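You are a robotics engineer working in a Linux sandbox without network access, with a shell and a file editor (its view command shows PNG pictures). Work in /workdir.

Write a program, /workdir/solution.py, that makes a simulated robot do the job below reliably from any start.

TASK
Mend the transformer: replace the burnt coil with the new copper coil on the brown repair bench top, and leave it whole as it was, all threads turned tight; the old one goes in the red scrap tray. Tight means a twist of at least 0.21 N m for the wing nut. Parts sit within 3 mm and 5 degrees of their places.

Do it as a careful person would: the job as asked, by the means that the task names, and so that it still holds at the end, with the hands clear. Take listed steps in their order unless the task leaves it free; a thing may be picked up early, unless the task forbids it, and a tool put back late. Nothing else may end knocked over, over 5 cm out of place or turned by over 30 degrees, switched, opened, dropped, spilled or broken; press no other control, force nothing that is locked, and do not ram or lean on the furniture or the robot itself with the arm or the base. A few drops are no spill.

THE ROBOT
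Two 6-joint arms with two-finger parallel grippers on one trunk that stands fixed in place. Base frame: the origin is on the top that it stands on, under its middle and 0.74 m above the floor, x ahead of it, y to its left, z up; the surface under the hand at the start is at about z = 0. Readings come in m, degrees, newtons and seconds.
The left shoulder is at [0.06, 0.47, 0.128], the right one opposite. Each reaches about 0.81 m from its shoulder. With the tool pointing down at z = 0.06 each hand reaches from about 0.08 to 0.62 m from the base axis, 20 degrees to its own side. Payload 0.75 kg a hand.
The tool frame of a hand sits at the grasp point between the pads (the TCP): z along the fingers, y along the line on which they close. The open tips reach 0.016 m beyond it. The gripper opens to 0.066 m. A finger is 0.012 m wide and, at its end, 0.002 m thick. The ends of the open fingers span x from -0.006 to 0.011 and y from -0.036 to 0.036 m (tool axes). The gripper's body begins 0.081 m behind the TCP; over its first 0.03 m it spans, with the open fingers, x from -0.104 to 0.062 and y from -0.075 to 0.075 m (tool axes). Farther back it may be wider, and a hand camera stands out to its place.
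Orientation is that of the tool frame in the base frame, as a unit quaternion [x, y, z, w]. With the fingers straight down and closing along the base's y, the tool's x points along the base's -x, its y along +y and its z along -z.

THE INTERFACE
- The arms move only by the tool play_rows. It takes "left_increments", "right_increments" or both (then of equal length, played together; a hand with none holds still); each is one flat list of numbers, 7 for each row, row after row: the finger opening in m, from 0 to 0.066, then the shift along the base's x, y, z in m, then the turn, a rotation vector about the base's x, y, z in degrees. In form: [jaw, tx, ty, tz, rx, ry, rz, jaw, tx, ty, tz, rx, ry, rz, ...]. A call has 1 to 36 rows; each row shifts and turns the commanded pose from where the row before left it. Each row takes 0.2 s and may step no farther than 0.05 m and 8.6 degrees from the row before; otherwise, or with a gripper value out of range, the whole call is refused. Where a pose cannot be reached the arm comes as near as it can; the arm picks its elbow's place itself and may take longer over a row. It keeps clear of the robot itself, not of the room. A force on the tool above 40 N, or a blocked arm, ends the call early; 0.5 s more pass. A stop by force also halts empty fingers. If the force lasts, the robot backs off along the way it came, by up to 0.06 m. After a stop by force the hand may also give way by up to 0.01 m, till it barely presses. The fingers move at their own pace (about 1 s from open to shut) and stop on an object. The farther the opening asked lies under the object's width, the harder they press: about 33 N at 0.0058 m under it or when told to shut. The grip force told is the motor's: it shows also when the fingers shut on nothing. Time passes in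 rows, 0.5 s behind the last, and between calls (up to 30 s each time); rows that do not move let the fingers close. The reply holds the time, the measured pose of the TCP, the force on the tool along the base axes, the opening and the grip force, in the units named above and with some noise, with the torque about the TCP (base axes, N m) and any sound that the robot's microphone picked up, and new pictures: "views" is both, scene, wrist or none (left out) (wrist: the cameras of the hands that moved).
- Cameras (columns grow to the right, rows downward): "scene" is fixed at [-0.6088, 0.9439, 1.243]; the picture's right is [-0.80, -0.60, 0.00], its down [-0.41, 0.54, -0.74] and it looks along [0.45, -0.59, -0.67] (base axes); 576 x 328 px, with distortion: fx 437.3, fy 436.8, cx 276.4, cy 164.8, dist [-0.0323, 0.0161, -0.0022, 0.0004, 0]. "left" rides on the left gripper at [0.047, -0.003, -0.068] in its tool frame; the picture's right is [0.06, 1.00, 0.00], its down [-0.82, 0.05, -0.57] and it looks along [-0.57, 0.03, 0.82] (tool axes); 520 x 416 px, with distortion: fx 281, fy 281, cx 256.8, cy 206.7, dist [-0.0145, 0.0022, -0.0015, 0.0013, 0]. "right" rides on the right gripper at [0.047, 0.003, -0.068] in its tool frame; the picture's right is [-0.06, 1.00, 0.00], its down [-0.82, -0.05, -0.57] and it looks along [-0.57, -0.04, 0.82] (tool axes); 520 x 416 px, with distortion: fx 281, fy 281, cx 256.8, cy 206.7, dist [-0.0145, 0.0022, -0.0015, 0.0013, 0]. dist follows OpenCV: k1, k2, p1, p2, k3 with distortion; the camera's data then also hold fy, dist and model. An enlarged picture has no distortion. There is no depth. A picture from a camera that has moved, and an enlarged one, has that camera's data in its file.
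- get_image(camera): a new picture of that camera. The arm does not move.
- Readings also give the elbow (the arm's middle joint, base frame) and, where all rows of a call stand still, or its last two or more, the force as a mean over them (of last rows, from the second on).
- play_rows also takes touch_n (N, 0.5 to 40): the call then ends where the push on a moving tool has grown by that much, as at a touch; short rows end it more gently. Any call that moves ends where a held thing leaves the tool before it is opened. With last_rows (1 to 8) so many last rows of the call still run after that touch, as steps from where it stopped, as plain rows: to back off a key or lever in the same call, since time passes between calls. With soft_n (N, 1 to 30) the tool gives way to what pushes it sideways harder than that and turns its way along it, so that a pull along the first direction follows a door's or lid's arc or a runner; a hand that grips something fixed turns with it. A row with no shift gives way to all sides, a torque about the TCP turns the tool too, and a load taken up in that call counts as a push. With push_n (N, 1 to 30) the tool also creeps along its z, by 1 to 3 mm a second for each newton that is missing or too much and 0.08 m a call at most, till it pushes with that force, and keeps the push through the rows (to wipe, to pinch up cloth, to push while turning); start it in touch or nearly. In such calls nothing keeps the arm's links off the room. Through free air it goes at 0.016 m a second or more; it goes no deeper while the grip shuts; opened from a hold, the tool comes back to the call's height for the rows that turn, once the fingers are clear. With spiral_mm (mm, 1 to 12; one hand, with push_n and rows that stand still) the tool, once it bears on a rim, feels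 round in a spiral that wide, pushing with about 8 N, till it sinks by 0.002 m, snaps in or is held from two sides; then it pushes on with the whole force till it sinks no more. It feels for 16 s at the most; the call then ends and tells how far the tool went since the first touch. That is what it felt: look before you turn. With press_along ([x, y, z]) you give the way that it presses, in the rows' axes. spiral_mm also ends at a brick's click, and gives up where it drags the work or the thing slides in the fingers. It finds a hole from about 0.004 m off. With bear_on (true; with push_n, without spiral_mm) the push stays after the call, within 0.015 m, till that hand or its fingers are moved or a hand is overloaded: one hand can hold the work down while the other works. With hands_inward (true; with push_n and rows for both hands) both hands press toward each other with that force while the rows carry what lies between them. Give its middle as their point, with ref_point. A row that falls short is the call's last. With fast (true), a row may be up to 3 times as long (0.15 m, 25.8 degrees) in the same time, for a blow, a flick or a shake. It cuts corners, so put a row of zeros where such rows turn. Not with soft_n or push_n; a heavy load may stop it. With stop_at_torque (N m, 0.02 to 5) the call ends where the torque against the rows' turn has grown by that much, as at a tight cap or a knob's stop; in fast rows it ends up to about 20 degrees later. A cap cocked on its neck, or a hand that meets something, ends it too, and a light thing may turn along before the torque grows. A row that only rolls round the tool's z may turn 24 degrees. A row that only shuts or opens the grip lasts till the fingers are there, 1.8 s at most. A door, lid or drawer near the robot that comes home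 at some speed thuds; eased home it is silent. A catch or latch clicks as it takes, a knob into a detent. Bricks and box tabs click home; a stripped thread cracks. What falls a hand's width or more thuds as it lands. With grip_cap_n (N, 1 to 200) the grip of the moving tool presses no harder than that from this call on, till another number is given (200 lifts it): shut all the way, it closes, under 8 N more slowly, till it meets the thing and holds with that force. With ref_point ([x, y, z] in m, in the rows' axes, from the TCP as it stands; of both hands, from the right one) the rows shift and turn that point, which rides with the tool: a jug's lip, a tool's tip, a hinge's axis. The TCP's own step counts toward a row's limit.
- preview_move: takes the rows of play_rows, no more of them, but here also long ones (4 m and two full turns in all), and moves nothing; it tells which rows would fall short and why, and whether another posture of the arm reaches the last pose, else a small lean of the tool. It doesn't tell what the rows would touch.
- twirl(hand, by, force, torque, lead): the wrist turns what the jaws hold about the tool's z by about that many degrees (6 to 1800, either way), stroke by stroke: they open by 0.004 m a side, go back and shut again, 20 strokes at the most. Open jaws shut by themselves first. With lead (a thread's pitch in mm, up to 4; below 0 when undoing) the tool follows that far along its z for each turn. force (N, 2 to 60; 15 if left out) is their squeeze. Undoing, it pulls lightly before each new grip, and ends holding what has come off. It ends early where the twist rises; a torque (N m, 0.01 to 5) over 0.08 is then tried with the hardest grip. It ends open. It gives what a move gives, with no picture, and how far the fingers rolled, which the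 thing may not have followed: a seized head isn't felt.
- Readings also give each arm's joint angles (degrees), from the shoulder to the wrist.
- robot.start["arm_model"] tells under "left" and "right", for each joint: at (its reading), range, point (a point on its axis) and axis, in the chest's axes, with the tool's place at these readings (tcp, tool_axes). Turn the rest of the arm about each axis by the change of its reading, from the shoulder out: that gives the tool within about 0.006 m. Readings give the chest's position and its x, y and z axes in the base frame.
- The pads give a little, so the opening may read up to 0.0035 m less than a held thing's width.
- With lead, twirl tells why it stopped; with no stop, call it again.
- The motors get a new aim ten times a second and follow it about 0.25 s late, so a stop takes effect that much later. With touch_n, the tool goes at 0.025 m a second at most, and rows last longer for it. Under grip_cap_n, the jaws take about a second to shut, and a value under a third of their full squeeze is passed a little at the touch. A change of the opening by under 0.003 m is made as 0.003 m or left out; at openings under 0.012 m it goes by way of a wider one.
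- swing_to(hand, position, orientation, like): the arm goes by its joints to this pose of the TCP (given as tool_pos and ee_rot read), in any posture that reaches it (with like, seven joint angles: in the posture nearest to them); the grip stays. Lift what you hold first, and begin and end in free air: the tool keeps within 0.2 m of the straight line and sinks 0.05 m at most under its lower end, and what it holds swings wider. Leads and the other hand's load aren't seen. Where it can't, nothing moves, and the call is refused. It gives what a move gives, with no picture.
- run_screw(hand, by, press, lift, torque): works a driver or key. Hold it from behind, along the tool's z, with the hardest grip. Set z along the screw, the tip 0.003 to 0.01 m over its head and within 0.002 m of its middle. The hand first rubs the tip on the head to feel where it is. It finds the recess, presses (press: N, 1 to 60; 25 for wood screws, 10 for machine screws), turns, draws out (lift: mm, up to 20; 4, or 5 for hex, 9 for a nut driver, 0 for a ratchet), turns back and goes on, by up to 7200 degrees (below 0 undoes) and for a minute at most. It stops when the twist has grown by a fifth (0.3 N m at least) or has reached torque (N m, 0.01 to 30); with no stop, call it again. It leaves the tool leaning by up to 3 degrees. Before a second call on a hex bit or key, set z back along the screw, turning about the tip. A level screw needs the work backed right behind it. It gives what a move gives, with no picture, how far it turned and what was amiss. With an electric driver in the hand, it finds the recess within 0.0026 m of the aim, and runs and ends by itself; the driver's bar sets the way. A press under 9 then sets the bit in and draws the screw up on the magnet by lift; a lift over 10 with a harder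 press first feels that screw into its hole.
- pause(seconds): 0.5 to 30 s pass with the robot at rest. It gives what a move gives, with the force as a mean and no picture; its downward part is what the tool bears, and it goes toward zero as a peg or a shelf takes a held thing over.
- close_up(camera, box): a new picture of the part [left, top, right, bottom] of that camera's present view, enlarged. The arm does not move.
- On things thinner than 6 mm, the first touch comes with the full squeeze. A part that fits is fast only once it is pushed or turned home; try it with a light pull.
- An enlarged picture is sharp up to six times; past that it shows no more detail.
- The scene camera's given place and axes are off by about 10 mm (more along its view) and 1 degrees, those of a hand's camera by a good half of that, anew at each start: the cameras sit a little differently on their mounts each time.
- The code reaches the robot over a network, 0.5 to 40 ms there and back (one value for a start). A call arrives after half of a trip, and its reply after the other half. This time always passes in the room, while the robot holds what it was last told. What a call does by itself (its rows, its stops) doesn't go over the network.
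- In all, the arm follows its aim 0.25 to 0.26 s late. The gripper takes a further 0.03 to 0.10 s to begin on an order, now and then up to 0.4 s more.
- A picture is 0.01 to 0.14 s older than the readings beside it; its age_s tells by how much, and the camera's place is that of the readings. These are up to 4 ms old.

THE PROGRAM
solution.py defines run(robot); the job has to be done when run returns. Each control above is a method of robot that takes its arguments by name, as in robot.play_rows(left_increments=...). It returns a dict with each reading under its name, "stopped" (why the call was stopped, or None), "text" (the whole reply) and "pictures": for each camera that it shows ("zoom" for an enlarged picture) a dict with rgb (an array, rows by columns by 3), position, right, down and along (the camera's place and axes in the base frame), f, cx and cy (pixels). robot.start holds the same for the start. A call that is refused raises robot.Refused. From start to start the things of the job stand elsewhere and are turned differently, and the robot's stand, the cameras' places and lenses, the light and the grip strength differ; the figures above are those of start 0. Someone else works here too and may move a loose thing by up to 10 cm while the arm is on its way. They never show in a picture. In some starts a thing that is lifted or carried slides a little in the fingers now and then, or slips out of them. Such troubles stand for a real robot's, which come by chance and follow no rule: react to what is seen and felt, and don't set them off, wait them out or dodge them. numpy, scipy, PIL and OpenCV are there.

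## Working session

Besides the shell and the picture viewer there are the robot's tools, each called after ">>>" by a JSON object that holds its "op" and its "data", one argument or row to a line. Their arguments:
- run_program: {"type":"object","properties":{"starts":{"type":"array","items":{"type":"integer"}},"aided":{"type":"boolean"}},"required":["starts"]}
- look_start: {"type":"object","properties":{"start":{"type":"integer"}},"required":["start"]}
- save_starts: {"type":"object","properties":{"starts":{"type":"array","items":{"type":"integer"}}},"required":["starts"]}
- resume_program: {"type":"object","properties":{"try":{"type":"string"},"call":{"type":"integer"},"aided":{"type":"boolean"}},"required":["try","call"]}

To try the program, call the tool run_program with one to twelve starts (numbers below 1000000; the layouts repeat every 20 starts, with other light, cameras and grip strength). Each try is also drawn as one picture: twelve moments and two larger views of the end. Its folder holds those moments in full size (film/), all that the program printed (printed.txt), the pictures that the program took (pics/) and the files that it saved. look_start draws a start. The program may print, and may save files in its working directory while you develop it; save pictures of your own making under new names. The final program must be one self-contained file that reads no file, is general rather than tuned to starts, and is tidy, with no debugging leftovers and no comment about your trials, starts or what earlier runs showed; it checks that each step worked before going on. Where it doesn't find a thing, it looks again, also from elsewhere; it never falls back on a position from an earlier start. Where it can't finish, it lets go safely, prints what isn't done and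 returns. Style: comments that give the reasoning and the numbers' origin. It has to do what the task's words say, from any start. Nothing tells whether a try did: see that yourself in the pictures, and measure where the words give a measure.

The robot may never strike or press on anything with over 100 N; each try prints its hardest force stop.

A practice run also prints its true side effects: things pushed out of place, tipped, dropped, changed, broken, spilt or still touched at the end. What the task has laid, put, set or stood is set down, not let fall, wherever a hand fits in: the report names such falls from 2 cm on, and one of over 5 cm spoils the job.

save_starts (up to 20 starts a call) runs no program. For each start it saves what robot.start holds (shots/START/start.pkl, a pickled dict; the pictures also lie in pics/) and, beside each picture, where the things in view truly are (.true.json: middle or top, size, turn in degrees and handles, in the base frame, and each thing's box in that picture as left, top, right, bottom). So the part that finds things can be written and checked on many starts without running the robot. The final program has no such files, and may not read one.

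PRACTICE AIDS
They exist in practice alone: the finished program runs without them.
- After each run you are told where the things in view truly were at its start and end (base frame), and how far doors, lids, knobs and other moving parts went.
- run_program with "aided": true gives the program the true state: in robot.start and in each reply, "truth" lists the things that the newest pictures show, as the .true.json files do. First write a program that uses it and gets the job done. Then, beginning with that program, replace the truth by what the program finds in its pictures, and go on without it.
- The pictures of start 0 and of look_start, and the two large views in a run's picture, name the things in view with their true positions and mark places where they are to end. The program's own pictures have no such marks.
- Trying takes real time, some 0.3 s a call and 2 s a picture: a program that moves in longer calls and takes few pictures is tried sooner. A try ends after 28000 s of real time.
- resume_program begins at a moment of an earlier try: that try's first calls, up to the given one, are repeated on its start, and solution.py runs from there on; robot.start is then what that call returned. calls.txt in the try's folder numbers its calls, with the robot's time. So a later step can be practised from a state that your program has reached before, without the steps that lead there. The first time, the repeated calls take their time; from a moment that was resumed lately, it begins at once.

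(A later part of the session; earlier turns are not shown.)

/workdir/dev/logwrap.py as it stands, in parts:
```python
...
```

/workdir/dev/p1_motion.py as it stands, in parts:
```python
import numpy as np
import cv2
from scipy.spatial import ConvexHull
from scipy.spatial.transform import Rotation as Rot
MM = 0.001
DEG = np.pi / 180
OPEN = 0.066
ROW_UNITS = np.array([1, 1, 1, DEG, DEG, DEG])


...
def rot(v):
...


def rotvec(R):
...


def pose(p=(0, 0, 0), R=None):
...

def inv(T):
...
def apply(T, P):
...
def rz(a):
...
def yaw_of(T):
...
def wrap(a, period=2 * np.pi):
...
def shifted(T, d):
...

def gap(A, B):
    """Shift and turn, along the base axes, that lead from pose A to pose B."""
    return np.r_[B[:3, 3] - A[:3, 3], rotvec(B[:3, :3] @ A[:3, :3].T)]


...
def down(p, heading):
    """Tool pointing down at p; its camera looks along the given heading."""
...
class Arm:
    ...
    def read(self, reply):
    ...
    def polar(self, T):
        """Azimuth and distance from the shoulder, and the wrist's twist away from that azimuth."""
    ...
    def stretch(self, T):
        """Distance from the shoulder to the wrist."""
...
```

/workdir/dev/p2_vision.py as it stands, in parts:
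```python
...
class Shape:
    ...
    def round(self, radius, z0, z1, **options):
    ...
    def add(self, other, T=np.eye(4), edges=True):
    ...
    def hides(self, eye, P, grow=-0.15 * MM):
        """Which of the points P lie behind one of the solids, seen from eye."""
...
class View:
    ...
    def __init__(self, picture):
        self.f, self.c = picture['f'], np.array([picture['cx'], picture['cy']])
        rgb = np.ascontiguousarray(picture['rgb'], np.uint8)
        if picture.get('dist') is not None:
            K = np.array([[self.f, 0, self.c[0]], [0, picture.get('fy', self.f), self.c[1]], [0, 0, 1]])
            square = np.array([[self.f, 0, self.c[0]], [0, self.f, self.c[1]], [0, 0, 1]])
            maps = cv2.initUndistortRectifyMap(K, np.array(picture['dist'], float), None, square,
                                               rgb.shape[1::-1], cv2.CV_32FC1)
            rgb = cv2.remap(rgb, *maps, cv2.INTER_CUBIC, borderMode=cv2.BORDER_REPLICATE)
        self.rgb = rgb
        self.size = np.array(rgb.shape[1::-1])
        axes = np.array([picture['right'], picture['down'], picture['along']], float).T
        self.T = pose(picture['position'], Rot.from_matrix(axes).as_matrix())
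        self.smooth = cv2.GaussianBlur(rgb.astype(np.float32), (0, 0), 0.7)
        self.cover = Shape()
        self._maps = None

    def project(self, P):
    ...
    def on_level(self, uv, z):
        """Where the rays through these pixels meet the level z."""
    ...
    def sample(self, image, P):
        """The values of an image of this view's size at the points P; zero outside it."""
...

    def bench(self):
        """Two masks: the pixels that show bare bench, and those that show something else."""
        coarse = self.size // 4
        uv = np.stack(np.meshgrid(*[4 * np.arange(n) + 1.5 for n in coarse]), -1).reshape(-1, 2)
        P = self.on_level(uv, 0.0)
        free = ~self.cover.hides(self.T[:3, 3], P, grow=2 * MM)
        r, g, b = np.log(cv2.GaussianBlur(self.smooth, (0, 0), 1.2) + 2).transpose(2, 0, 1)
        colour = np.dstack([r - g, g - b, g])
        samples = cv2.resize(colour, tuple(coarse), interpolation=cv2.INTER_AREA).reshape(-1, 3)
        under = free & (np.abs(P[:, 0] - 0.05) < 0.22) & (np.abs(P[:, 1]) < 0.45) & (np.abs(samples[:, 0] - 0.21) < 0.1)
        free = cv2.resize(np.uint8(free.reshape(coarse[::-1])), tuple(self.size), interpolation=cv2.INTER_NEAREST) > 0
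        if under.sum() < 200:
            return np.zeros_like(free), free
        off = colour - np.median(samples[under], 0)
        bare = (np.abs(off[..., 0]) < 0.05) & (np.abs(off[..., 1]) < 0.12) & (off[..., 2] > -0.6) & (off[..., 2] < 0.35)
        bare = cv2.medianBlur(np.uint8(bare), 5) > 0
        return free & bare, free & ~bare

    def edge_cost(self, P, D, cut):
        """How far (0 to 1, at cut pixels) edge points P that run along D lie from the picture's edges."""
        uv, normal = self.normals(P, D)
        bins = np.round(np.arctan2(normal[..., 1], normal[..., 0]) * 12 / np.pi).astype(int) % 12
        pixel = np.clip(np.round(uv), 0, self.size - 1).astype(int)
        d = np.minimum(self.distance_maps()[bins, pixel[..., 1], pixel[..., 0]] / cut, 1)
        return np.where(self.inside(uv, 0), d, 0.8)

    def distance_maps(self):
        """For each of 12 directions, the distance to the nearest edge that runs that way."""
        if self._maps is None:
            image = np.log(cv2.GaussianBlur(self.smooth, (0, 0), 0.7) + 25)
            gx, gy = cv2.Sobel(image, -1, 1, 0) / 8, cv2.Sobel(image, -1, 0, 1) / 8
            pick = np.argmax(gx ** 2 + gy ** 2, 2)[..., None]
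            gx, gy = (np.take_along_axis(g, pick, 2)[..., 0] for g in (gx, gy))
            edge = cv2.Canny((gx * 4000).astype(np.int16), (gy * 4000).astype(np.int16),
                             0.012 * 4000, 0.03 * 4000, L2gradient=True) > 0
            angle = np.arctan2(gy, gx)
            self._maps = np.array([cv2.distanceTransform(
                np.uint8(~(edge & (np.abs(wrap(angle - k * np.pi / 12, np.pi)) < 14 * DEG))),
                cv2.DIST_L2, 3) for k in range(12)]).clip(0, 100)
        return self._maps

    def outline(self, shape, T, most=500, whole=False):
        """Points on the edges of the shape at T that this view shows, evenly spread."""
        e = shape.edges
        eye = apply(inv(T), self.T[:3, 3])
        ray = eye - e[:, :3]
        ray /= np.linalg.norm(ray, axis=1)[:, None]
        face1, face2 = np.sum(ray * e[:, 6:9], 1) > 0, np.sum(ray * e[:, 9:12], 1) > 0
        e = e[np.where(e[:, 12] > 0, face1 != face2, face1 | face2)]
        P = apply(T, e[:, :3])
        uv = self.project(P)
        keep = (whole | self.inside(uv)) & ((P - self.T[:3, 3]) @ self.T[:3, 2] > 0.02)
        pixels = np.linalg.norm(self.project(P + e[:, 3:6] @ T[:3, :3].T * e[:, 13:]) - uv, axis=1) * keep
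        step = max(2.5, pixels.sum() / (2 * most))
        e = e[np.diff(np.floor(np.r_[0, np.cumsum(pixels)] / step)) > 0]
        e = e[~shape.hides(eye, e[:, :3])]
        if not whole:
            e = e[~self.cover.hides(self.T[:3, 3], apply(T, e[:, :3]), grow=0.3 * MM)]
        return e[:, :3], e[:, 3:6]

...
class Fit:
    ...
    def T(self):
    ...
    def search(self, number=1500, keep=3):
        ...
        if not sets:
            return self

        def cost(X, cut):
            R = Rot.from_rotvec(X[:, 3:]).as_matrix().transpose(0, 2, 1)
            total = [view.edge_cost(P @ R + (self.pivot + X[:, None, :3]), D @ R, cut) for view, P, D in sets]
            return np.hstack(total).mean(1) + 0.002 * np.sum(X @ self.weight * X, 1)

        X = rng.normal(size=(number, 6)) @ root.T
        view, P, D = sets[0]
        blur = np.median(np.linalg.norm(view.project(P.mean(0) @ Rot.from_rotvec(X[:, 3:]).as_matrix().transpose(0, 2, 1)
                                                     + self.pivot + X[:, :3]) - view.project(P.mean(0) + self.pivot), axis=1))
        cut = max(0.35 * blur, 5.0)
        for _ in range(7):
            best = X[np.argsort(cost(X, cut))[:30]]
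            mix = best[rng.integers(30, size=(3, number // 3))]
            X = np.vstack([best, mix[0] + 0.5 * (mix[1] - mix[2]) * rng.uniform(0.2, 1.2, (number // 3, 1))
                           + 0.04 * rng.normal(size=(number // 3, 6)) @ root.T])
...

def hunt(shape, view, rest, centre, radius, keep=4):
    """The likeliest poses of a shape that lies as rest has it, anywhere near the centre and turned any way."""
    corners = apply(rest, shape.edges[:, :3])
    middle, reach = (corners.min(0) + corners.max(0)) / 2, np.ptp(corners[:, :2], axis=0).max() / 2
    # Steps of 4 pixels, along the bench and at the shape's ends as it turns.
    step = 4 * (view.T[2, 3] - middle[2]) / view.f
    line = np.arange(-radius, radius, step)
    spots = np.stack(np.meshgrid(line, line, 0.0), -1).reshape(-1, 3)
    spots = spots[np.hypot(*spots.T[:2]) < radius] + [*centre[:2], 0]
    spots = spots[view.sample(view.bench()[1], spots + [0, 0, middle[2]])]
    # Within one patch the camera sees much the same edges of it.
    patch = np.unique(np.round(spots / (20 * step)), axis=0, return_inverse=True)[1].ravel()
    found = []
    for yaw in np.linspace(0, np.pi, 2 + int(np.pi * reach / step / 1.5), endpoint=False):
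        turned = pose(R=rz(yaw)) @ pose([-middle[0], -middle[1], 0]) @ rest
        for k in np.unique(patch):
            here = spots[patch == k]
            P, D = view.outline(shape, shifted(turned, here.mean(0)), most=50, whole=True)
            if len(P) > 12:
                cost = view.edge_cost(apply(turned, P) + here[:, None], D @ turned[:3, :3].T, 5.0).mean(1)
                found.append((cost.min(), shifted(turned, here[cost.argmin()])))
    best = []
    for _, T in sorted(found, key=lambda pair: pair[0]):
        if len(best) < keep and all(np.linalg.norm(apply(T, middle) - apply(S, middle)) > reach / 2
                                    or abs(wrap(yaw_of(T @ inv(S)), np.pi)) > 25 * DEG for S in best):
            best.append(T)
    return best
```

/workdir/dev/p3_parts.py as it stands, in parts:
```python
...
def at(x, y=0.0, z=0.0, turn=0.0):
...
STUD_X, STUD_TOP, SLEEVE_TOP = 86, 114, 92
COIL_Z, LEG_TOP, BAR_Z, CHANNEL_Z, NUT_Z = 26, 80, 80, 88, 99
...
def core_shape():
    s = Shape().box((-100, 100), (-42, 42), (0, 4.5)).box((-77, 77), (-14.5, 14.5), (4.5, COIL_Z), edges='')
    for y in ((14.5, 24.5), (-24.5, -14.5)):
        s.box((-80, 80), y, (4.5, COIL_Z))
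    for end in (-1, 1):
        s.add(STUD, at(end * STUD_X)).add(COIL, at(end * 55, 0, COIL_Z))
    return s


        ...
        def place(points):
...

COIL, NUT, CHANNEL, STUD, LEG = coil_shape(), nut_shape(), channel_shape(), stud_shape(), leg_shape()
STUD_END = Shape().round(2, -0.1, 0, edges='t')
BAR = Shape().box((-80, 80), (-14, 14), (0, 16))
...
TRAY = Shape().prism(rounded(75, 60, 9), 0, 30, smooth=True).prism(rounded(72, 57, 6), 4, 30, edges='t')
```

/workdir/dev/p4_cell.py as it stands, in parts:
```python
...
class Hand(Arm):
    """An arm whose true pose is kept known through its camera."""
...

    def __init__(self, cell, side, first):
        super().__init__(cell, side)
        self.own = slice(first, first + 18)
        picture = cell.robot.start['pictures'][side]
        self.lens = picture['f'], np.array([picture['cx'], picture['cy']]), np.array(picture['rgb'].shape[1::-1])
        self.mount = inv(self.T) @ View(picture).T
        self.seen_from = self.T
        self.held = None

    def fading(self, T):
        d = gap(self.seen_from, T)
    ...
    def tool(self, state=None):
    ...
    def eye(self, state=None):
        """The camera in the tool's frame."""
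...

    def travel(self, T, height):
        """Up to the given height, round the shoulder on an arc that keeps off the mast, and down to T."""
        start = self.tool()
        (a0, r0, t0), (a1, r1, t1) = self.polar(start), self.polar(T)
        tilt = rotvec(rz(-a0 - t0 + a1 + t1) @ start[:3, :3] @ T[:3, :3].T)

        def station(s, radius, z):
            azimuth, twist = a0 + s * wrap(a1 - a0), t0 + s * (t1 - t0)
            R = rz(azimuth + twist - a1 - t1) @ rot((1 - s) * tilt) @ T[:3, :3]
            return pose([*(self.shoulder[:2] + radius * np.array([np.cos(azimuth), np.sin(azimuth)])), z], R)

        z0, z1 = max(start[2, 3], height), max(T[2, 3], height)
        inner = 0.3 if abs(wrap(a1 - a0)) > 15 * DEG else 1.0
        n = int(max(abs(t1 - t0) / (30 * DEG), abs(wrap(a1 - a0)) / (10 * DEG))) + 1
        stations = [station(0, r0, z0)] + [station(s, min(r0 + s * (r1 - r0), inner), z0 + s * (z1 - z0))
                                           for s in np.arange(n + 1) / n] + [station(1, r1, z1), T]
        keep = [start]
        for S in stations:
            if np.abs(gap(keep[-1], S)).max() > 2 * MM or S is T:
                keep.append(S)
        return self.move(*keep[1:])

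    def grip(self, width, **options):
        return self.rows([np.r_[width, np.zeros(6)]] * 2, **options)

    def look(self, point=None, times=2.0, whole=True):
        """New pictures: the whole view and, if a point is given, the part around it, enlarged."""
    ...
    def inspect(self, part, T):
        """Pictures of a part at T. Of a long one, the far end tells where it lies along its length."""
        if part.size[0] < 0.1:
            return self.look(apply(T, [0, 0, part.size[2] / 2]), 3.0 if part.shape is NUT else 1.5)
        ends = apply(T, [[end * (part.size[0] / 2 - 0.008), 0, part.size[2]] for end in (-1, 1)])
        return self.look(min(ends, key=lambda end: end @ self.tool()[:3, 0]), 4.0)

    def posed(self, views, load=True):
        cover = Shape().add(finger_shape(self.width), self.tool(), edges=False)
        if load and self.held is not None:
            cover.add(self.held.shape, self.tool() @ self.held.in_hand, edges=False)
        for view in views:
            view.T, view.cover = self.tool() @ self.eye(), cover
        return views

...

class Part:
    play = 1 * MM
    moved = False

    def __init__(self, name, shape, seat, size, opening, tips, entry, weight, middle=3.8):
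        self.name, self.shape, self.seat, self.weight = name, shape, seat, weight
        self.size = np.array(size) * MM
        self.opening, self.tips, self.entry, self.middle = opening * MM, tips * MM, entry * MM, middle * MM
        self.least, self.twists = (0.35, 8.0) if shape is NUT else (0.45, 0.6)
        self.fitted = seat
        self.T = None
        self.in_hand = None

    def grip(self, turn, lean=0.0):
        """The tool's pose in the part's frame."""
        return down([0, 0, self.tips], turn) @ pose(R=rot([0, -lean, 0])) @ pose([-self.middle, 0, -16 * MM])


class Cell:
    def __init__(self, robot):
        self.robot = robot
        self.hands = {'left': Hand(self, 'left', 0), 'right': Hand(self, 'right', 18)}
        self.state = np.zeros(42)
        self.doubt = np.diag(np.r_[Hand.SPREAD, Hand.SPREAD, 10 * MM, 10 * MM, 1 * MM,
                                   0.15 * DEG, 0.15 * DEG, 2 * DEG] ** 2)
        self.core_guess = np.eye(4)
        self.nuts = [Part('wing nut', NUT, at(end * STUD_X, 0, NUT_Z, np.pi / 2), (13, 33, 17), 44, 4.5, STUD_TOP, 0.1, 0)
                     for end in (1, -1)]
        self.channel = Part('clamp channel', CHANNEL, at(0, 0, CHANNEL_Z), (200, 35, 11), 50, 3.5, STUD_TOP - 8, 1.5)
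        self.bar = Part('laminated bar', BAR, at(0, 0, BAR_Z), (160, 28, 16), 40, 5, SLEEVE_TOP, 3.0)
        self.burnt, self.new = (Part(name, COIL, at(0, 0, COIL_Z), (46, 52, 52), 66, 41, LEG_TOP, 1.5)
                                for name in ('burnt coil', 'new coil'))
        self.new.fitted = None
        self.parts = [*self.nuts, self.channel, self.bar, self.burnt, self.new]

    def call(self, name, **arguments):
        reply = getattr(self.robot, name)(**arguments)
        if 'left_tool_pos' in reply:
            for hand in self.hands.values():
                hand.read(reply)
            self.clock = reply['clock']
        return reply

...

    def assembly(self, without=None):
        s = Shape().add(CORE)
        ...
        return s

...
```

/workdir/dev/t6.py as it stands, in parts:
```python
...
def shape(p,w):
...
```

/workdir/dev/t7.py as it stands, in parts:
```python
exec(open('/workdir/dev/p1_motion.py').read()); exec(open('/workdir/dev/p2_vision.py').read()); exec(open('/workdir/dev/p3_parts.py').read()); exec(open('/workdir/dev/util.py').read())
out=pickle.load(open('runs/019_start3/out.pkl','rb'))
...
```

View /tmp/m.png

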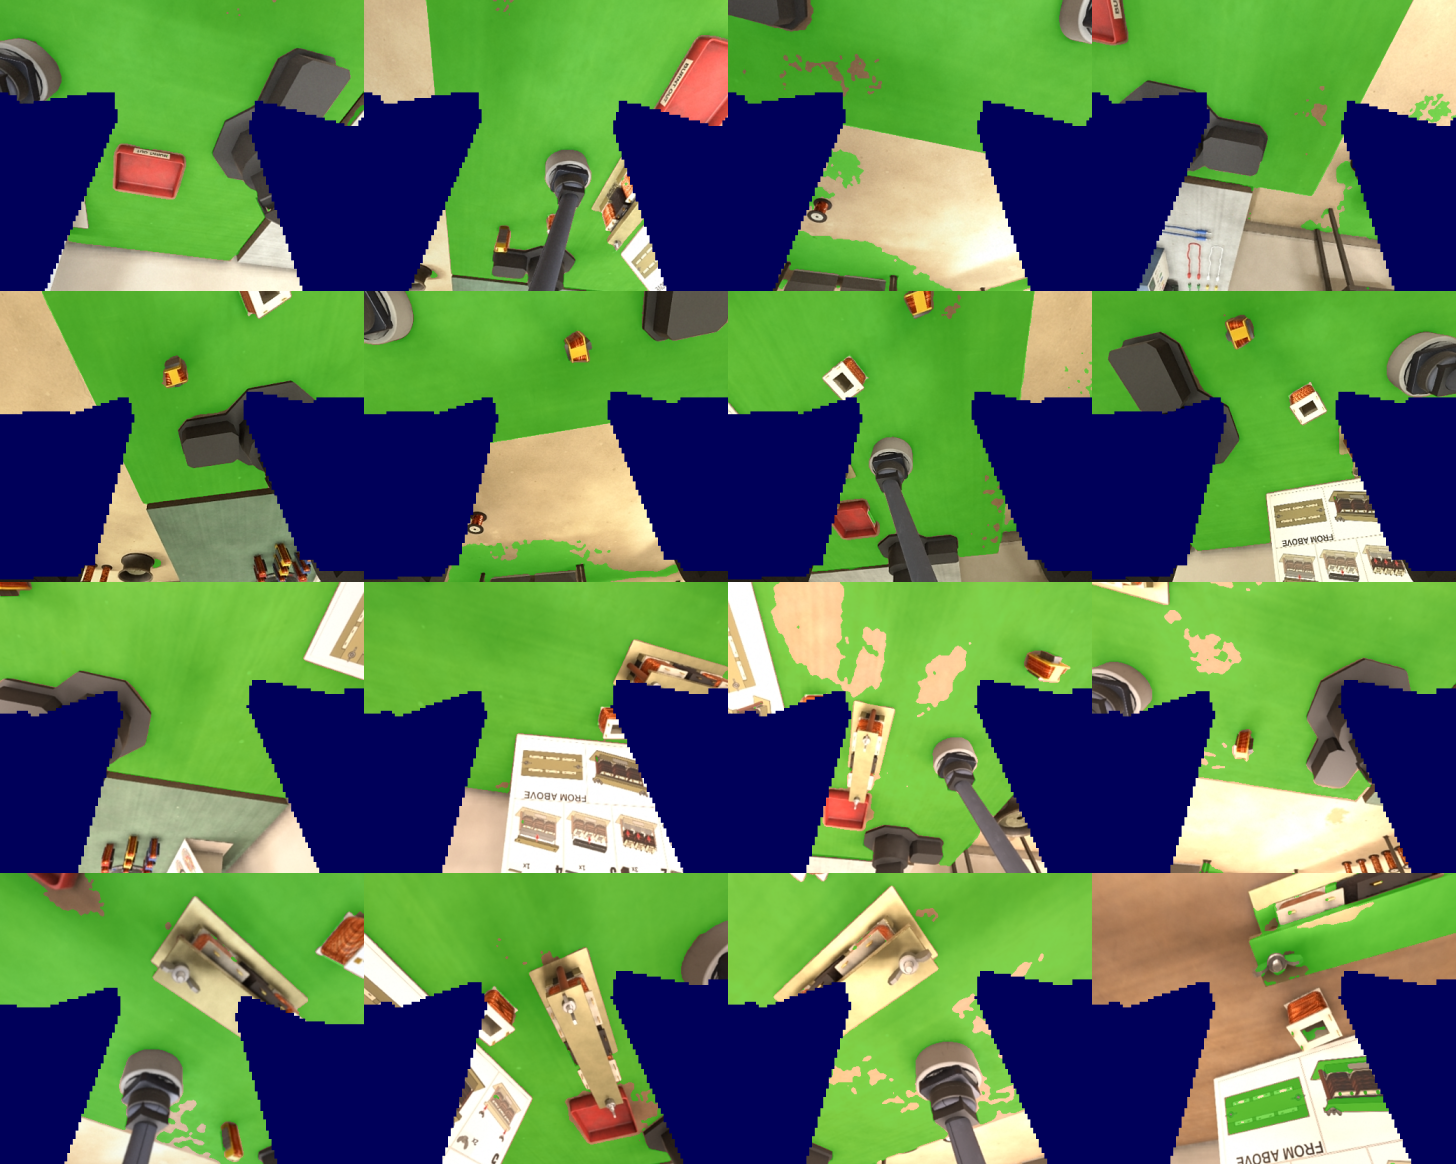

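```bash
cd /workdir && ls runs/027_start3 | head -30; cat runs/027_start3/printed.txt | cut -c1-220 | head -70; tail -25 runs/027_start3/calls.txt | cut -c1-200
```

```text
calls.txt
ck_tightL.pkl
ck_tightR.pkl
film
film.png
fork_left.png
fork_right.png
log.pkl
pics
printed.txt
solution.py
v0712_see.jpg
v0712_see.pkl
place 5 [-0.21 -0.69 -0.11  0.26 -0.42 -0.06]
0.0119 28.7
[650 920] None q7 16.2 lead -0.56 0.04 0.0119 [ 2.62 -7.41  0.97] [ 0.19 -0.28 -0.1 ] [-90.0, -61.0, 134.0]
[652 921] None q7 12.2 lead -0.54 0.04 0.0119 [ 2.19 -7.82  1.15] [ 0.19 -0.27 -0.09] [-90.0, -65.0, 134.0]
[654 922] None q7 8.1 lead -0.44 0.05 0.0119 [ 0.54 -4.78 -0.26] [ 0.18 -0.28  0.01] [-90.0, -69.0, 134.0]
[656 923] None q7 4.2 lead -0.51 0.06 0.0119 [ 1.89 -9.27  2.16] [ 0.18 -0.27 -0.06] [-90.0, -72.0, 134.0]
[658 924] None q7 0.1 lead -0.43 0.03 0.0119 [ 0.96 -5.86  0.28] [ 0.18 -0.26 -0.05] [-90.0, -76.0, 134.0]
[660 926] None q7 -3.9 lead -0.42 0.02 0.0119 [ 2.26 -9.71  2.29] [ 0.17 -0.27 -0.05] [-90.0, -80.0, 134.0]
[662 927] None q7 -7.8 lead -0.52 0.12 0.0119 [ 0.56 -4.27  0.1 ] [ 0.17 -0.28 -0.04] [-90.0, -84.0, 134.0]
[664 928] None q7 -11.8 lead -0.50 0.09 0.0119 [ 0.29 -4.37  0.13] [ 0.17 -0.26 -0.03] [-90.0, -88.0, 134.0]
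[666 929] None q7 -15.9 lead -0.42 0.06 0.0119 [ 0.45 -6.41 -0.08] [ 0.08 -0.18 -0.02] [-90.0, -92.0, 134.0]
[668 930] None q7 -19.8 lead -0.51 0.09 0.0119 [ 1.8  -8.13  0.12] [ 0.07 -0.19 -0.01] [-90.0, -96.0, 134.0]
[670 932] None q7 -23.4 lead -0.89 0.1 0.0119 [ 1.76 -8.39 -0.43] [ 0.06 -0.16 -0.01] [-90.0, -99.0, 134.0]
[672 933] None q7 -27.4 lead -0.94 0.13 0.0119 [ 1.39 -5.38  0.16] [ 0.08 -0.07  0.01] [-90.0, -102.0, 134.0]
[674 934] None q7 -31.7 lead -0.62 0.09 0.0116 [ 0.1  -1.02  0.18] [ 0.17 -0.06  0.01] [-90.0, -103.0, 134.0]
[676 935] None q7 -35.6 lead -0.70 0.04 0.0116 [ 0.41 -1.24 -0.38] [ 0.17 -0.07  0.03] [-90.0, -103.0, 134.0]
[678 936] None q7 -40.1 lead -0.23 -0.01 0.0113 [ 0.85 -5.    0.08] [ 0.16 -0.08  0.04] [-90.0, -103.0, 134.0]
[680 938] None q7 -44.0 lead -0.29 0.08 0.0113 [-0.03  0.21 -0.34] [0.26 0.13 0.05] [-90.0, -104.0, 134.0]
[682 939] None q7 -47.7 lead -0.58 0.07 0.011 [ 0.15 -0.7   0.23] [0.36 0.13 0.15] [-90.0, -106.0, 134.0]
[684 940] None q7 -51.8 lead -0.53 0.1 0.011 [ 0.53 -5.57 -0.29] [0.36 0.21 0.15] [-90.0, -110.0, 134.0]
[686 941] None q7 -55.3 lead -1.00 0.16 0.011 [ 0.04  2.28 -0.18] [0.36 0.23 0.07] [-90.0, -113.0, 134.0]
[688 942] None q7 -59.2 lead -1.11 0.18 0.011 [ 0.15 -0.72 -0.04] [0.46 0.23 0.17] [-90.0, -117.0, 134.0]
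[690 944] None q7 -63.2 lead -1.10 0.16 0.0113 [ 0.04 -0.79  0.45] [0.46 0.14 0.18] [-90.0, -121.0, 134.0]
[692 945] None q7 -67.4 lead -0.90 0.2 0.0113 [ 0.14  1.34 -0.63] [0.46 0.13 0.19] [-90.0, -124.0, 134.0]
[694 946] None q7 -70.9 lead -1.40 0.27 0.0113 [ 0.27 -1.04  0.22] [0.46 0.12 0.2 ] [-90.0, -127.0, 134.0]
[696 947] None q7 -74.8 lead -1.49 0.27 0.0113 [ 0.11 -0.62 -0.07] [0.45 0.13 0.2 ] [-90.0, -131.0, 134.0]
[698 948] None q7 -78.7 lead -1.60 0.31 0.0113 [-1.7   4.06 -0.04] [0.45 0.13 0.21] [-90.0, -134.0, 134.0]
[700 949] None q7 -82.4 lead -1.90 0.4 0.0113 [-1.93  6.91 -1.35] [0.46 0.13 0.21] [-90.0, -137.0, 134.0]
[702 951] None q7 -86.4 lead -1.89 0.41 0.0113 [-1.72  4.24 -0.4 ] [0.55 0.11 0.21] [-90.0, -141.0, 134.0]
[704 952] None q7 -90.3 lead -2.02 0.47 0.0113 [-1.68  4.6  -0.41] [0.55 0.11 0.21] [-90.0, -144.0, 134.0]
== checkpoint tightL call 708 t 955.9
[712 970]    core 0.70 n289 [ 0.32 -0.02  0.01  0.27 -0.09 -0.3 ]
[712 970]    see wing nut 0.66 n318 [-0.36 -0.44 -1.34  0.07 -0.36  0.32] off seat [   0.44   -0.37   -1.25    0.09    0.46 -135.38]
[712 970]    gauge 0.55 n24 0.09
[714 974]    met -0.0 1
place 0 [-0.03 -0.6   0.37 -0.27  0.33 -0.  ]
0.0116 28.3
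[718 978] None q7 -53.7 lead 0.95 0.09 0.0116 [-0.72 -1.05 -0.18] [ 0.4  -0.17  0.7 ] [-90.0, -145.0, 134.0]
[720 980] None q7 -49.3 lead 0.51 0.07 0.0116 [-0.36  1.09  0.19] [ 0.4  -0.27  0.79] [-90.0, -145.0, 134.0]
[722 981] None q7 -45.4 lead 0.60 0.0 0.011 [-0.81 -1.06  0.05] [ 0.41 -0.46  0.81] [-90.0, -145.0, 134.0]
[724 982] None q7 -41.1 lead 0.32 0.05 0.011 [ 0.27  1.88 -0.27] [ 0.4  -0.47  0.8 ] [-90.0, -145.0, 134.0]
[726 983] None q7 -37.8 lead 0.98 0.12 0.011 [-0.52 -0.22  0.25] [ 0.41 -0.46  0.82] [-90.0, -145.0, 132.0]
[728 984] None q7 -33.7 lead 0.90 0.08 0.011 [1.14 4.97 0.15] [ 0.32 -0.45  0.83] [-90.0, -145.0, 128.0]
[730 986] None q7 -29.8 lead 1.02 0.09 0.011 [1.16 5.52 3.68] [ 0.31 -0.48  0.74] [-90.0, -145.0, 124.0]
[732 987] None q7 -25.7 lead 0.85 0.1 0.011 [0.74 5.58 3.56] [ 0.22 -0.47  0.74] [-90.0, -145.0, 120.0]
[734 988] None q7 -21.8 lead 1.00 0.13 0.011 [-0.21  1.97  0.43] [ 0.22 -0.46  0.75] [-90.0, -145.0, 117.0]
[736 989] None q7 -17.6 lead 0.82 0.18 0.011 [0.3  1.71 0.09] [ 0.13 -0.46  0.76] [-90.0, -145.0, 113.0]
[738 990] None q7 -13.7 lead 0.87 0.12 0.011 [ 0.49  2.2  -0.31] [ 0.03 -0.37  0.76] [-90.0, -145.0, 109.0]
[740 992] None q7 -9.8 lead 0.99 0.17 0.011 [ 0.24  1.91 -0.01] [ 0.04 -0.45  0.77] [-90.0, -145.0, 105.0]
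[742 993] None q7 -5.6 lead 0.77 0.16 0.011 [0.87 3.04 1.72] [-0.07 -0.37  0.76] [-90.0, -145.0, 102.0]
[744 994] None q7 -2.1 lead 1.30 0.2 0.011 [-0.13  1.39 -0.14] [-0.06 -0.36  0.78] [-90.0, -145.0, 98.0]
[746 995] None q7 2.2 lead 0.99 0.18 0.011 [0.31 1.51 0.01] [-0.06 -0.36  0.78] [-90.0, -145.0, 94.0]
[748 996] None q7 5.8 lead 1.39 0.23 0.011 [ 0.23  1.   -0.04] [-0.05 -0.35  0.8 ] [-90.0, -145.0, 90.0]
[750 997] None q7 10.1 lead 1.07 0.27 0.0113 [-0.44 -1.04 -0.11] [-0.16 -0.26  0.79] [-90.0, -145.0, 87.0]
[752 999] None q7 13.9 lead 1.32 0.27 0.0113 [-0.14  0.61  0.34] [-0.15 -0.24  0.8 ] [-90.0, -145.0, 83.0]
[754 1000] None q7 17.6 lead 1.61 0.22 0.0113 [0.2  1.65 0.02] [-0.15 -0.24  0.8 ] [-90.0, -145.0, 80.0]
[756 1001] None q7 21.5 lead 1.71 0.36 0.0113 [-0.89 -1.96 -0.75] [-0.16 -0.16  0.81] [-90.0, -145.0, 76.0]
[758 1002] None q7 25.6 lead 1.58 0.34 0.0113 [ 0.89  2.2  -0.1 ] [-0.15 -0.14  0.81] [-90.0, -145.0, 72.0]
[760 1003] None q7 29.1 lead 2.08 0.38 0.0113 [0.98 2.9  1.33] [-0.15 -0.14  0.82] [-90.0, -145.0, 69.0]
[762 1004] None q7 33.1 lead 2.09 0.36 0.0113 [0.78 2.18 0.94] [-0.25 -0.14  0.81] [-90.0, -145.0, 66.0]
[764 1006] None q7 36.8 lead 2.39 0.45 0.0113 [0.46 4.14 2.34] [-0.25 -0.05  0.81] [-90.0, -145.0, 62.0]
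[766 1007] None q7 40.8 lead 2.40 0.52 0.0116 [-0.46 -1.92 -0.08] [-0.25 -0.05  0.79] [-90.0, -145.0, 59.0]
[768 1008] None q7 44.7 lead 2.47 0.55 0.0116 [-0.18 -1.53 -0.05] [-0.25 -0.05  0.79] [-90.0, -145.0, 55.0]
[770 1009] None q7 48.4 lead 2.79 0.6 0.0116 [-0.34 -1.44  0.01] [-0.25 -0.06  0.79] [-90.0, -145.0, 51.0]
[772 1010] None q7 53.0 lead 2.22 0.56 0.0119 [ 0.29 -1.81  0.27] [-0.06 -0.05  0.78] [-90.0, -145.0, 48.0]
[774 1012] None q7 56.9 lead 2.28 0.47 0.0125 [ 1.12 -1.5  -0.27] [ 0.34 -0.06  0.77] [-90.0, -145.0, 48.0]
[776 1013] None q7 60.7 lead 2.44 0.52 0.013 [ 0.98 -4.   -1.34] [ 0.66 -0.35  0.86] [-90.0, -145.0, 47.0]
[778 1014] None q7 64.1 lead 3.11 0.67 0.0136 [ 0.96 -3.44  0.19] [ 1.03 -0.46  0.95] [-90.0, -145.0, 46.0]
[780 1015] None q7 67.9 lead 3.27 0.74 0.0136 [ 0.56 -3.34  0.14] [ 1.03 -0.46  0.94] [-90.0, -145.0, 43.0]
[782 1016] None q7 72.0 lead 3.19 0.74 0.0136 [2.6  0.4  0.42] [ 1.03 -0.59  0.91] [-90.0, -145.0, 39.0]
764 1005.8 s get_image
765 1006.9 s play_rows
766 1007.0 s get_image
767 1008.1 s play_rows
768 1008.1 s get_image
769 1009.3 s play_rows
770 1009.3 s get_image
771 1010.5 s play_rows
772 1010.5 s get_image
773 1011.6 s play_rows
774 1011.7 s get_image
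775 1012.8 s play_rows
776 1012.9 s get_image
777 1014.0 s play_rows
778 1014.1 s get_image
779 1015.2 s play_rows
780 1015.2 s get_image
781 1016.4 s play_rows
782 1016.4 s get_image
783 1017.6 s play_rows
784 1017.6 s get_image
785 1017.7 s get_image
786 1018.5 s play_rows
787 1019.8 s play_rows
788 1021.7 s play_rows
```

```bash
cd /workdir && sed -n '/^def keep/,$p' runs/027_start3/solution.py | tail -48; sed -n 70,100p runs/027_start3/printed.txt | cut -c1-220
```

```text
def keep(c,name,views,items,hand=None):
    n=c.robot.base+len(c.robot.log)-1
    ims=[]
    for v in views:
        im=draw(v,items)
        if hand is not None and hand.held is not None:
            cover=v.cover; v.cover=Shape().add(finger_shape(hand.width),hand.tool(),edges=False)
            T=hand.tool()@hand.held.in_hand; P,D=v.outline(hand.held.shape,T,most=300); v.cover=cover
            for u in v.project(apply(T,P)): cv2.circle(im,tuple(np.round(u*16).astype(int)),10,(0,255,0),-1,cv2.LINE_AA,4)
        ims.append(cv2.resize(im,(520,416)))
    cv2.imwrite('v%04d_%s.jpg'%(n,name),np.hstack(ims))
    if hand is not None and hand.held is not None: items=items+[(hand.held.shape,hand.tool()@hand.held.in_hand)]
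    with open('v%04d_%s.pkl'%(n,name),'wb') as f: _P(f).dump(([(v.rgb,v.f,v.c,v.T,v.cover.solids) for v in views],[(s.solids,s.edges.astype(np.float32),T) for s,T in items], hand and (hand.tool(),hand.width)))

def curve(c,hand,nut,top):
    hand.rows(hand.roll_rows(-95*DEG,23*DEG,nut.opening))
    T=hand.tool(); goal=down(apply(c.where(nut),[0,0,0.003+0.016]),0); goal=pose(goal[:3,3],rz(sum(hand.polar(T)[::2]))@goal[:3,:3])
    print('place',hand.place(goal,tol=0.8*MM,tol_z=1.0*MM,tilt=1.5*DEG,yaw=5*DEG),mmdeg(gap(goal,hand.tool())))
    hand.grip(0.004); print(hand.width,hand.squeeze)
    for k in range(34):
        st=hand.rows(hand.roll_rows(-4*DEG,23*DEG,0.004)+[np.r_[0.004,np.zeros(6)]]*2)
        lead=(hand.ik(hand.command,hand.q)-hand.q)/DEG
        r=c.call('get_image',camera='scene')
        note(c,st,'q7 %.1f lead %.2f'%(hand.q[5]/DEG,lead[5]),hand.torque[2],hand.width,hand.force,mmdeg(gap(goal,hand.tool()))[:3],[t['yaw'] for t in r['truth'] if t['name'] in('wing nut','clamp channel')])
        if hand.torque[2]>top or st: break
    cv2.imwrite('fork_%s.png'%hand.side,hand.look()[0].rgb[:,:,::-1])
def away(c,hand,nut):
    hand.relax(); hand.grip(nut.opening); hand.move(shifted(hand.tool(),UP*0.03),step=0.008)
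def back(c,hand,nut):
    c.use(hand); hand.jaw=nut.opening
    hand.travel(shifted(c.grip_pose(hand,nut,twist=np.pi/2),UP*0.028),SAFE+0.02); c.meet(hand,nut,-1)
def steps(c):
    L,R=c.hands['left'],c.hands['right']; a,b=c.nuts
    return [('tightL',lambda:(curve(c,L,b,0.45),away(c,L,b))),('tightR',lambda:(back(c,R,a),curve(c,R,a,0.9),away(c,R,a)))]
RESUME='/workdir/runs/026_start3/ck_screwL.pkl'
def run(robot):
    import traceback
    robot=Logged(robot)
    c=restore(robot,RESUME); c.step=0
    try:
        for name,f in steps(c)[c.step:]:
            f(); c.step+=1; checkpoint(c,name)
    except Exception as e: traceback.print_exc(file=sys.stdout)
    finally:
        robot.save()
[782 1016] None q7 72.0 lead 3.19 0.74 0.0136 [2.6  0.4  0.42] [ 1.03 -0.59  0.91] [-90.0, -145.0, 39.0]
[784 1018] None q7 76.0 lead 3.15 0.79 0.0136 [ 2.02 -1.19 -0.1 ] [ 1.03 -0.69  0.9 ] [-90.0, -145.0, 35.0]
== checkpoint tightR call 788 t 1021.7
```

```bash
cd /workdir && mkdir -p dev/old && cp dev/p?_*.py dev/old/ && python3 - <<'EOF'
s=open('dev/p1_motion.py').read()
s=s.replace('''import numpy as np
import cv2
''','''from functools import cached_property

import cv2
import numpy as np
from scipy import ndimage
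''')
s=s.replace('''OPEN = 0.066
''','''OPEN = 0.066
UP = np.array([0.0, 0.0, 1.0])
''')
s=s.replace('''def gap(A, B):''','''def level(T, z=0.0):
    """The pose T set upright at the height z."""
    return pose([*T[:2, 3], z], rz(yaw_of(T)))


def gap(A, B):''')
open('dev/p1_motion.py','w').write(s)

s=open('dev/p2_vision.py').read()
a=s.index('    def bench(self):'); b=s.index('    def edge_cost(')
s=s[:a]+'''    @cached_property
    def colour(self):
        """Log ratios of red to green and of green to blue, which shade hardly alters, and log brightness."""
        r, g, b = np.log(cv2.GaussianBlur(self.smooth, (0, 0), 1.2) + 2).transpose(2, 0, 1)
        return np.dstack([r - g, g - b, g])

    @cached_property
    def regions(self):
        """Masks of the pixels that the hand leaves free, and of those that look at the robot's stand."""
        coarse = self.size // 4
        P = self.on_level(np.stack(np.meshgrid(*[4 * np.arange(n) + 1.5 for n in coarse]), -1).reshape(-1, 2), 0.0)
        free = ~self.cover.hides(self.T[:3, 3], P, grow=2 * MM)
        stand = free & (np.abs(P[:, 0] - 0.1) < 0.27) & (np.abs(P[:, 1]) < 0.5)
        return [cv2.resize(np.uint8(mask.reshape(coarse[::-1])), tuple(self.size), interpolation=cv2.INTER_NEAREST) > 0
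                for mask in (free, stand)]

    @cached_property
    def wood(self):
        """The colour of the bench in this picture."""
        redness, doubt = self.brown
        samples = self.colour[self.regions[1] & (np.abs(self.colour[..., 0] - redness) < doubt)]
        return np.median(samples, 0) if len(samples) > 2000 else np.array([redness, 0.27, 4.9])

    @cached_property
    def bare(self):
        """The pixels that show bare bench."""
        free, stand = self.regions
        off = self.colour - self.wood
        like = (np.abs(off[..., 0]) < 0.05) & (np.abs(off[..., 1]) < 0.12) & (np.abs(off[..., 2] + 0.1) < 0.5)
        labels = ndimage.label(ndimage.binary_opening(free & (cv2.medianBlur(np.uint8(like), 5) > 0), iterations=2))[0]
        return (labels > 0) & (np.bincount(labels[stand], minlength=labels.max() + 1)[labels] > 1000)

    def tint(self, P):
        """How the colour at the points P differs from the bench's."""
        return np.median(self.sample(self.colour - self.wood, P), 0)

    def cluttered(self, P):
        """Which of the points P show something else than the bench or the hand, and which show the bench."""
        return self.sample(self.regions[0] & ~self.bare, P), self.sample(self.bare, P)

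'''+s[b:]
a=s.index('    def distance_maps(self):'); b=s.index('    def outline(')
s=s[:a]+'''    @cached_property
    def distance_maps(self):
        """For each of 12 directions, the distance to the nearest edge that runs that way."""
        image = np.log(cv2.GaussianBlur(self.smooth, (0, 0), 0.7) + 25)
        gx, gy = cv2.Sobel(image, -1, 1, 0) / 8, cv2.Sobel(image, -1, 0, 1) / 8
        pick = np.argmax(gx ** 2 + gy ** 2, 2)[..., None]
        gx, gy = (np.take_along_axis(g, pick, 2)[..., 0] for g in (gx, gy))
        edge = cv2.Canny((gx * 4000).astype(np.int16), (gy * 4000).astype(np.int16),
                         0.012 * 4000, 0.03 * 4000, L2gradient=True) > 0
        angle = np.arctan2(gy, gx)
        return np.array([cv2.distanceTransform(
            np.uint8(~(edge & (np.abs(wrap(angle - k * np.pi / 12, np.pi)) < 14 * DEG))),
            cv2.DIST_L2, 3) for k in range(12)]).clip(0, 100)

'''+s[b:]
s=s.replace('self.distance_maps()[','self.distance_maps[').replace('''        self._maps = None
''','''        self.brown = 0.21, 0.1
''')
s=s.replace('view.sample(view.bench()[1], spots + [0, 0, middle[2]])','view.cluttered(spots + [0, 0, middle[2]])[0]')
s=s.replace('''        X = rng.normal(size=(number, 6)) @ root.T
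''','''        X = np.vstack([np.zeros(6), rng.normal(size=(number, 6)) @ root.T])
''')
s=s.replace('def hunt(shape, view, rest, centre, radius, keep=4):','def hunt(shape, view, rest=np.eye(4), keep=4):')
s=s.replace('''"""The likeliest poses of a shape that lies as rest has it, anywhere near the centre and turned any way."""''','''"""The likeliest poses of a shape that lies as rest has it, anywhere in the view and turned any way."""''')
s=s.replace('''    line = np.arange(-radius, radius, step)
''','''    # Farther out than the camera is high, things look too small and too slanted.
    radius, centre = 0.6 * view.T[2, 3], view.on_level(view.size * [0.5, 0.4], 0.0)
    line = np.arange(-radius, radius, step) * 1.3
''')
s=s.replace('''    line = np.arange(-radius, radius, step) * 1.3
''','''    line = np.arange(-radius, radius, step)
''').replace("radius, centre = 0.6 * view.T[2, 3], view.on_level(view.size * [0.5, 0.4], 0.0)","radius, centre = 0.75 * view.T[2, 3], view.on_level(view.size * [0.5, 0.4], 0.0)")
open('dev/p2_vision.py','w').write(s)

s=open('dev/p3_parts.py').read()
s=s.replace("s.add(STUD, at(end * STUD_X)).add(COIL, at(end * 55, 0, COIL_Z))","s.add(STUD, at(end * STUD_X))")
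s=s.replace('''COIL, NUT, CHANNEL,''','''def hand_points(width):
    """Points on the outside of a hand, in its tool frame: fingers, rail, camera, bracket and wrist."""
    half = width / 2 / MM
    points = [(4, half + 1, 16), (4, half + 8, 2), (4, half + 14, -12), (18, half + 22, -30), (-18, half + 22, -30),
              (32, 75, -50), (-32, 75, -50), (32, 40, -50), (-32, 40, -50), (0, 75, -50), (32, 75, -130), (-32, 75, -130),
              (62, 18, -58), (62, 18, -100), (-70, 24, -81), (-104, 24, -81), (-104, 24, -130), (35, 35, -200), (-35, 35, -200)]
    return np.array([(x, side * y, z) for x, y, z in points for side in (-1, 1)]) * MM


COIL, NUT, CHANNEL,''')
open('dev/p3_parts.py','w').write(s)
EOF
cat > dev/p3z_bench.py <<'EOF'


# ---------------------------------------------------------------- room on the bench

class Bench:
    """What stands on the bench: columns of 1 cm cubes that no picture has shown to be empty."""

    STEP, CORNER = 0.01, np.array([-0.35, -0.55, 0.0])

    def __init__(self):
        self.cubes = self.CORNER + self.STEP * np.stack(np.indices((90, 110, 28)), -1)
        self.votes = np.zeros(self.cubes.shape[:3], int)
        self.room = None

    def carve(self, view):
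        """A cube is empty if the bench shows through it; 3 pixels allow for the camera's error."""
        self.votes += view.sample(cv2.erode(np.uint8(view.bare), np.ones((7, 7))), self.cubes)
        self.room = None

    def forget(self, T, size):
        """Take a thing off the map whose shape and place are known better."""
        near = np.all(np.abs(apply(inv(T), self.cubes[:, :, 0])[..., :2]) < size[:2] / 2 + 0.02, -1)
        self.votes[near], self.room = 9, None

    def block(self, P, height):
        for i, j, _ in np.round((P - self.CORNER) / self.STEP).astype(int):
            self.votes[i:i + 1, j:j + 1, :int(height / self.STEP)] = 0
        self.room = None

    def clearance(self, P):
        if self.room is None:
            solid = np.cumprod(self.votes == 0, 2) > 0
            # Shaded floor can pass for bench in one picture, so it takes two to vouch for a place.
            solid[..., 0] |= self.votes[..., 0] < 2
            solid = np.pad(solid, ((0, 0), (0, 0), (0, 25)))
            # The robot's mast leans back from the origin over bench that looks bare.
            x, y, _ = self.cubes[:, :, 0].transpose(2, 0, 1)
            solid[(np.abs(x + 0.07) < 0.075) & (np.abs(y) < 0.025)] = True
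            self.room = (ndimage.distance_transform_edt(~solid) - 0.5 * ndimage.distance_transform_edt(solid)) * self.STEP
        return ndimage.map_coordinates(self.room, ((P - self.CORNER) / self.STEP).T, order=1, mode='nearest').T
EOF
cat > mk.sh <<'EOF'
cat dev/p1_motion.py dev/p2_vision.py dev/p3_parts.py dev/p3z_bench.py dev/p4_cell.py dev/p5_job.py dev/devhead.py dev/exp.py > solution.py
EOF
python3 - <<'EOF'
s=open('/workdir/dev/p4_cell.py').read()
a=s.index('    def travel(self, T, height):'); b=s.index('    def grip(self, width')
s=s[:a]+'''    def route(self, T, height):
        """Up to the given height, round the shoulder on an arc that keeps off the mast, and down to T."""
        start = self.tool()
        (a0, r0, t0), (a1, r1, t1) = self.polar(start), self.polar(T)
        tilt = rotvec(rz(-a0 - t0 + a1 + t1) @ start[:3, :3] @ T[:3, :3].T)
        z0, z1 = max(start[2, 3], height), max(T[2, 3], height)

        def station(s, radius, least=0.0):
            azimuth, twist = a0 + s * wrap(a1 - a0), t0 + s * (t1 - t0)
            R = rz(azimuth + twist - a1 - t1) @ rot((1 - s) * tilt) @ T[:3, :3]
            S = pose([*(self.shoulder[:2] + radius * np.array([np.cos(azimuth), np.sin(azimuth)])), z0 + s * (z1 - z0)], R)
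            while self.stretch(S) > self.REACH and S[2, 3] > least + 5 * MM:
                S = shifted(S, -5 * MM * UP)
            return S

        arc = (0.24, 0.3) if abs(wrap(a1 - a0)) > 15 * DEG else (0.0, 1.0)
        n = int(max(abs(t1 - t0) / (30 * DEG), abs(wrap(a1 - a0)) / (10 * DEG))) + 1
        low = min(start[2, 3], T[2, 3])
        stations = ([station(0, r0, start[2, 3])] + [station(s, np.clip(r0 + s * (r1 - r0), *arc), low) for s in np.arange(n + 1) / n]
                    + [station(1, r1, T[2, 3]), T])
        keep = [start]
        for S in stations:
            if np.abs(gap(keep[-1], S)).max() > 2 * MM or S is T:
                keep.append(S)
        return keep

'''+s[b:]
s=s.replace('''    def __init__(self, cell, side, first):
        super().__init__(cell, side)
''','''    REACH = 0.592

    def __init__(self, cell, side, first):
        super().__init__(cell, side)
        self.sign = np.sign(self.shoulder[1])
''')
s=s.replace('''        self.held = None

    def fading''','''        self.held, self.brown = None, None

    def fading''')
s=s.replace('''            view.T, view.cover = self.tool() @ self.eye(), cover
''','''            view.T, view.cover, view.brown = self.tool() @ self.eye(), cover, self.brown or view.brown
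''')
s=s.replace('''        return self.look(min(ends''','''        if part.shape is TRAY:
            return self.look()
        return self.look(min(ends''')
a=s.index('class Part:'); b=s.index('    def call(self, name')
s=s[:a]+'''class Part:
    play = 1 * MM
    moved = False

    def __init__(self, name, shape, seat, size, opening=0, tips=0, entry=0, weight=0.0, middle=3.8):
        self.name, self.shape, self.seat, self.weight = name, shape, seat, weight
        self.size = np.array(size) * MM
        self.opening, self.tips, self.entry, self.middle = opening * MM, tips * MM, entry * MM, middle * MM
        self.least, self.twists = (0.35, 8.0) if shape is NUT else (0.45, 0.6)
        self.fitted = seat
        self.T = None
        self.in_hand = None

    def grip(self, lean=0.0):
        """The tool's pose in the part's frame."""
        return down([0, 0, self.tips], 0) @ pose(R=rot([0, -lean, 0])) @ pose([-self.middle, 0, -16 * MM])

    def footprint(self, margin=0.0):
        """Points some 2 cm apart all over the part's underside, widened by the margin."""
        x, y = (np.linspace(-half, half, 2 + int(half / 0.01)) for half in self.size[:2] / 2 + margin)
        return np.stack(np.meshgrid(x, y, 0.0), -1).reshape(-1, 3)


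class Cell:
    def __init__(self, robot):
        self.robot = robot
        self.hands = Hand(self, 'left', 0), Hand(self, 'right', 18)
        self.state = np.zeros(42)
        self.doubt = np.diag(np.r_[Hand.SPREAD, Hand.SPREAD, np.ones(6)] ** 2)
        self.core_guess = None
        self.bench = Bench()
        self.nuts = [Part('wing nut', NUT, at(end * STUD_X, 0, NUT_Z, np.pi / 2), (13, 33, 17), 44, 4.5, STUD_TOP, 0.1, 0)
                     for end in (1, -1)]
        self.channel = Part('clamp channel', CHANNEL, at(0, 0, CHANNEL_Z), (200, 35, 11), 50, 3.5, STUD_TOP - 8, 1.5)
        self.bar = Part('laminated bar', BAR, at(0, 0, BAR_Z), (160, 28, 16), 40, 5, SLEEVE_TOP, 3.0)
        *self.coils, self.new = (Part('coil', COIL, at(x, 0, COIL_Z), (46, 52, 52), 66, 41, LEG_TOP, 1.5) for x in (-55, 0, 55, 0))
        self.new.name, self.new.fitted, self.burnt = 'new coil', None, None
        self.tray = Part('scrap tray', TRAY, None, (150, 120, 30))
        self.parts = [*self.nuts, self.channel, self.bar, *self.coils, self.new, self.tray]

'''+s[b:]
s=s.replace('self.hands.values()','self.hands')
s=s.replace('''    def assembly(self''','''    def reset_core(self, T):
        """Start afresh from a sighting of the transformer at T, which may be some centimetres off."""
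        self.core_guess, self.state[36:] = level(T), 0
        self.doubt[36:], self.doubt[:, 36:] = 0, 0
        self.doubt[36:, 36:] = np.diag(np.r_[25 * MM, 25 * MM, 1 * MM, 0.15 * DEG, 0.15 * DEG, 4 * DEG] ** 2)

    def assembly(self''')
open('/workdir/dev/p4_cell.py','w').write(s)
EOF
```

```text
(no output)
```

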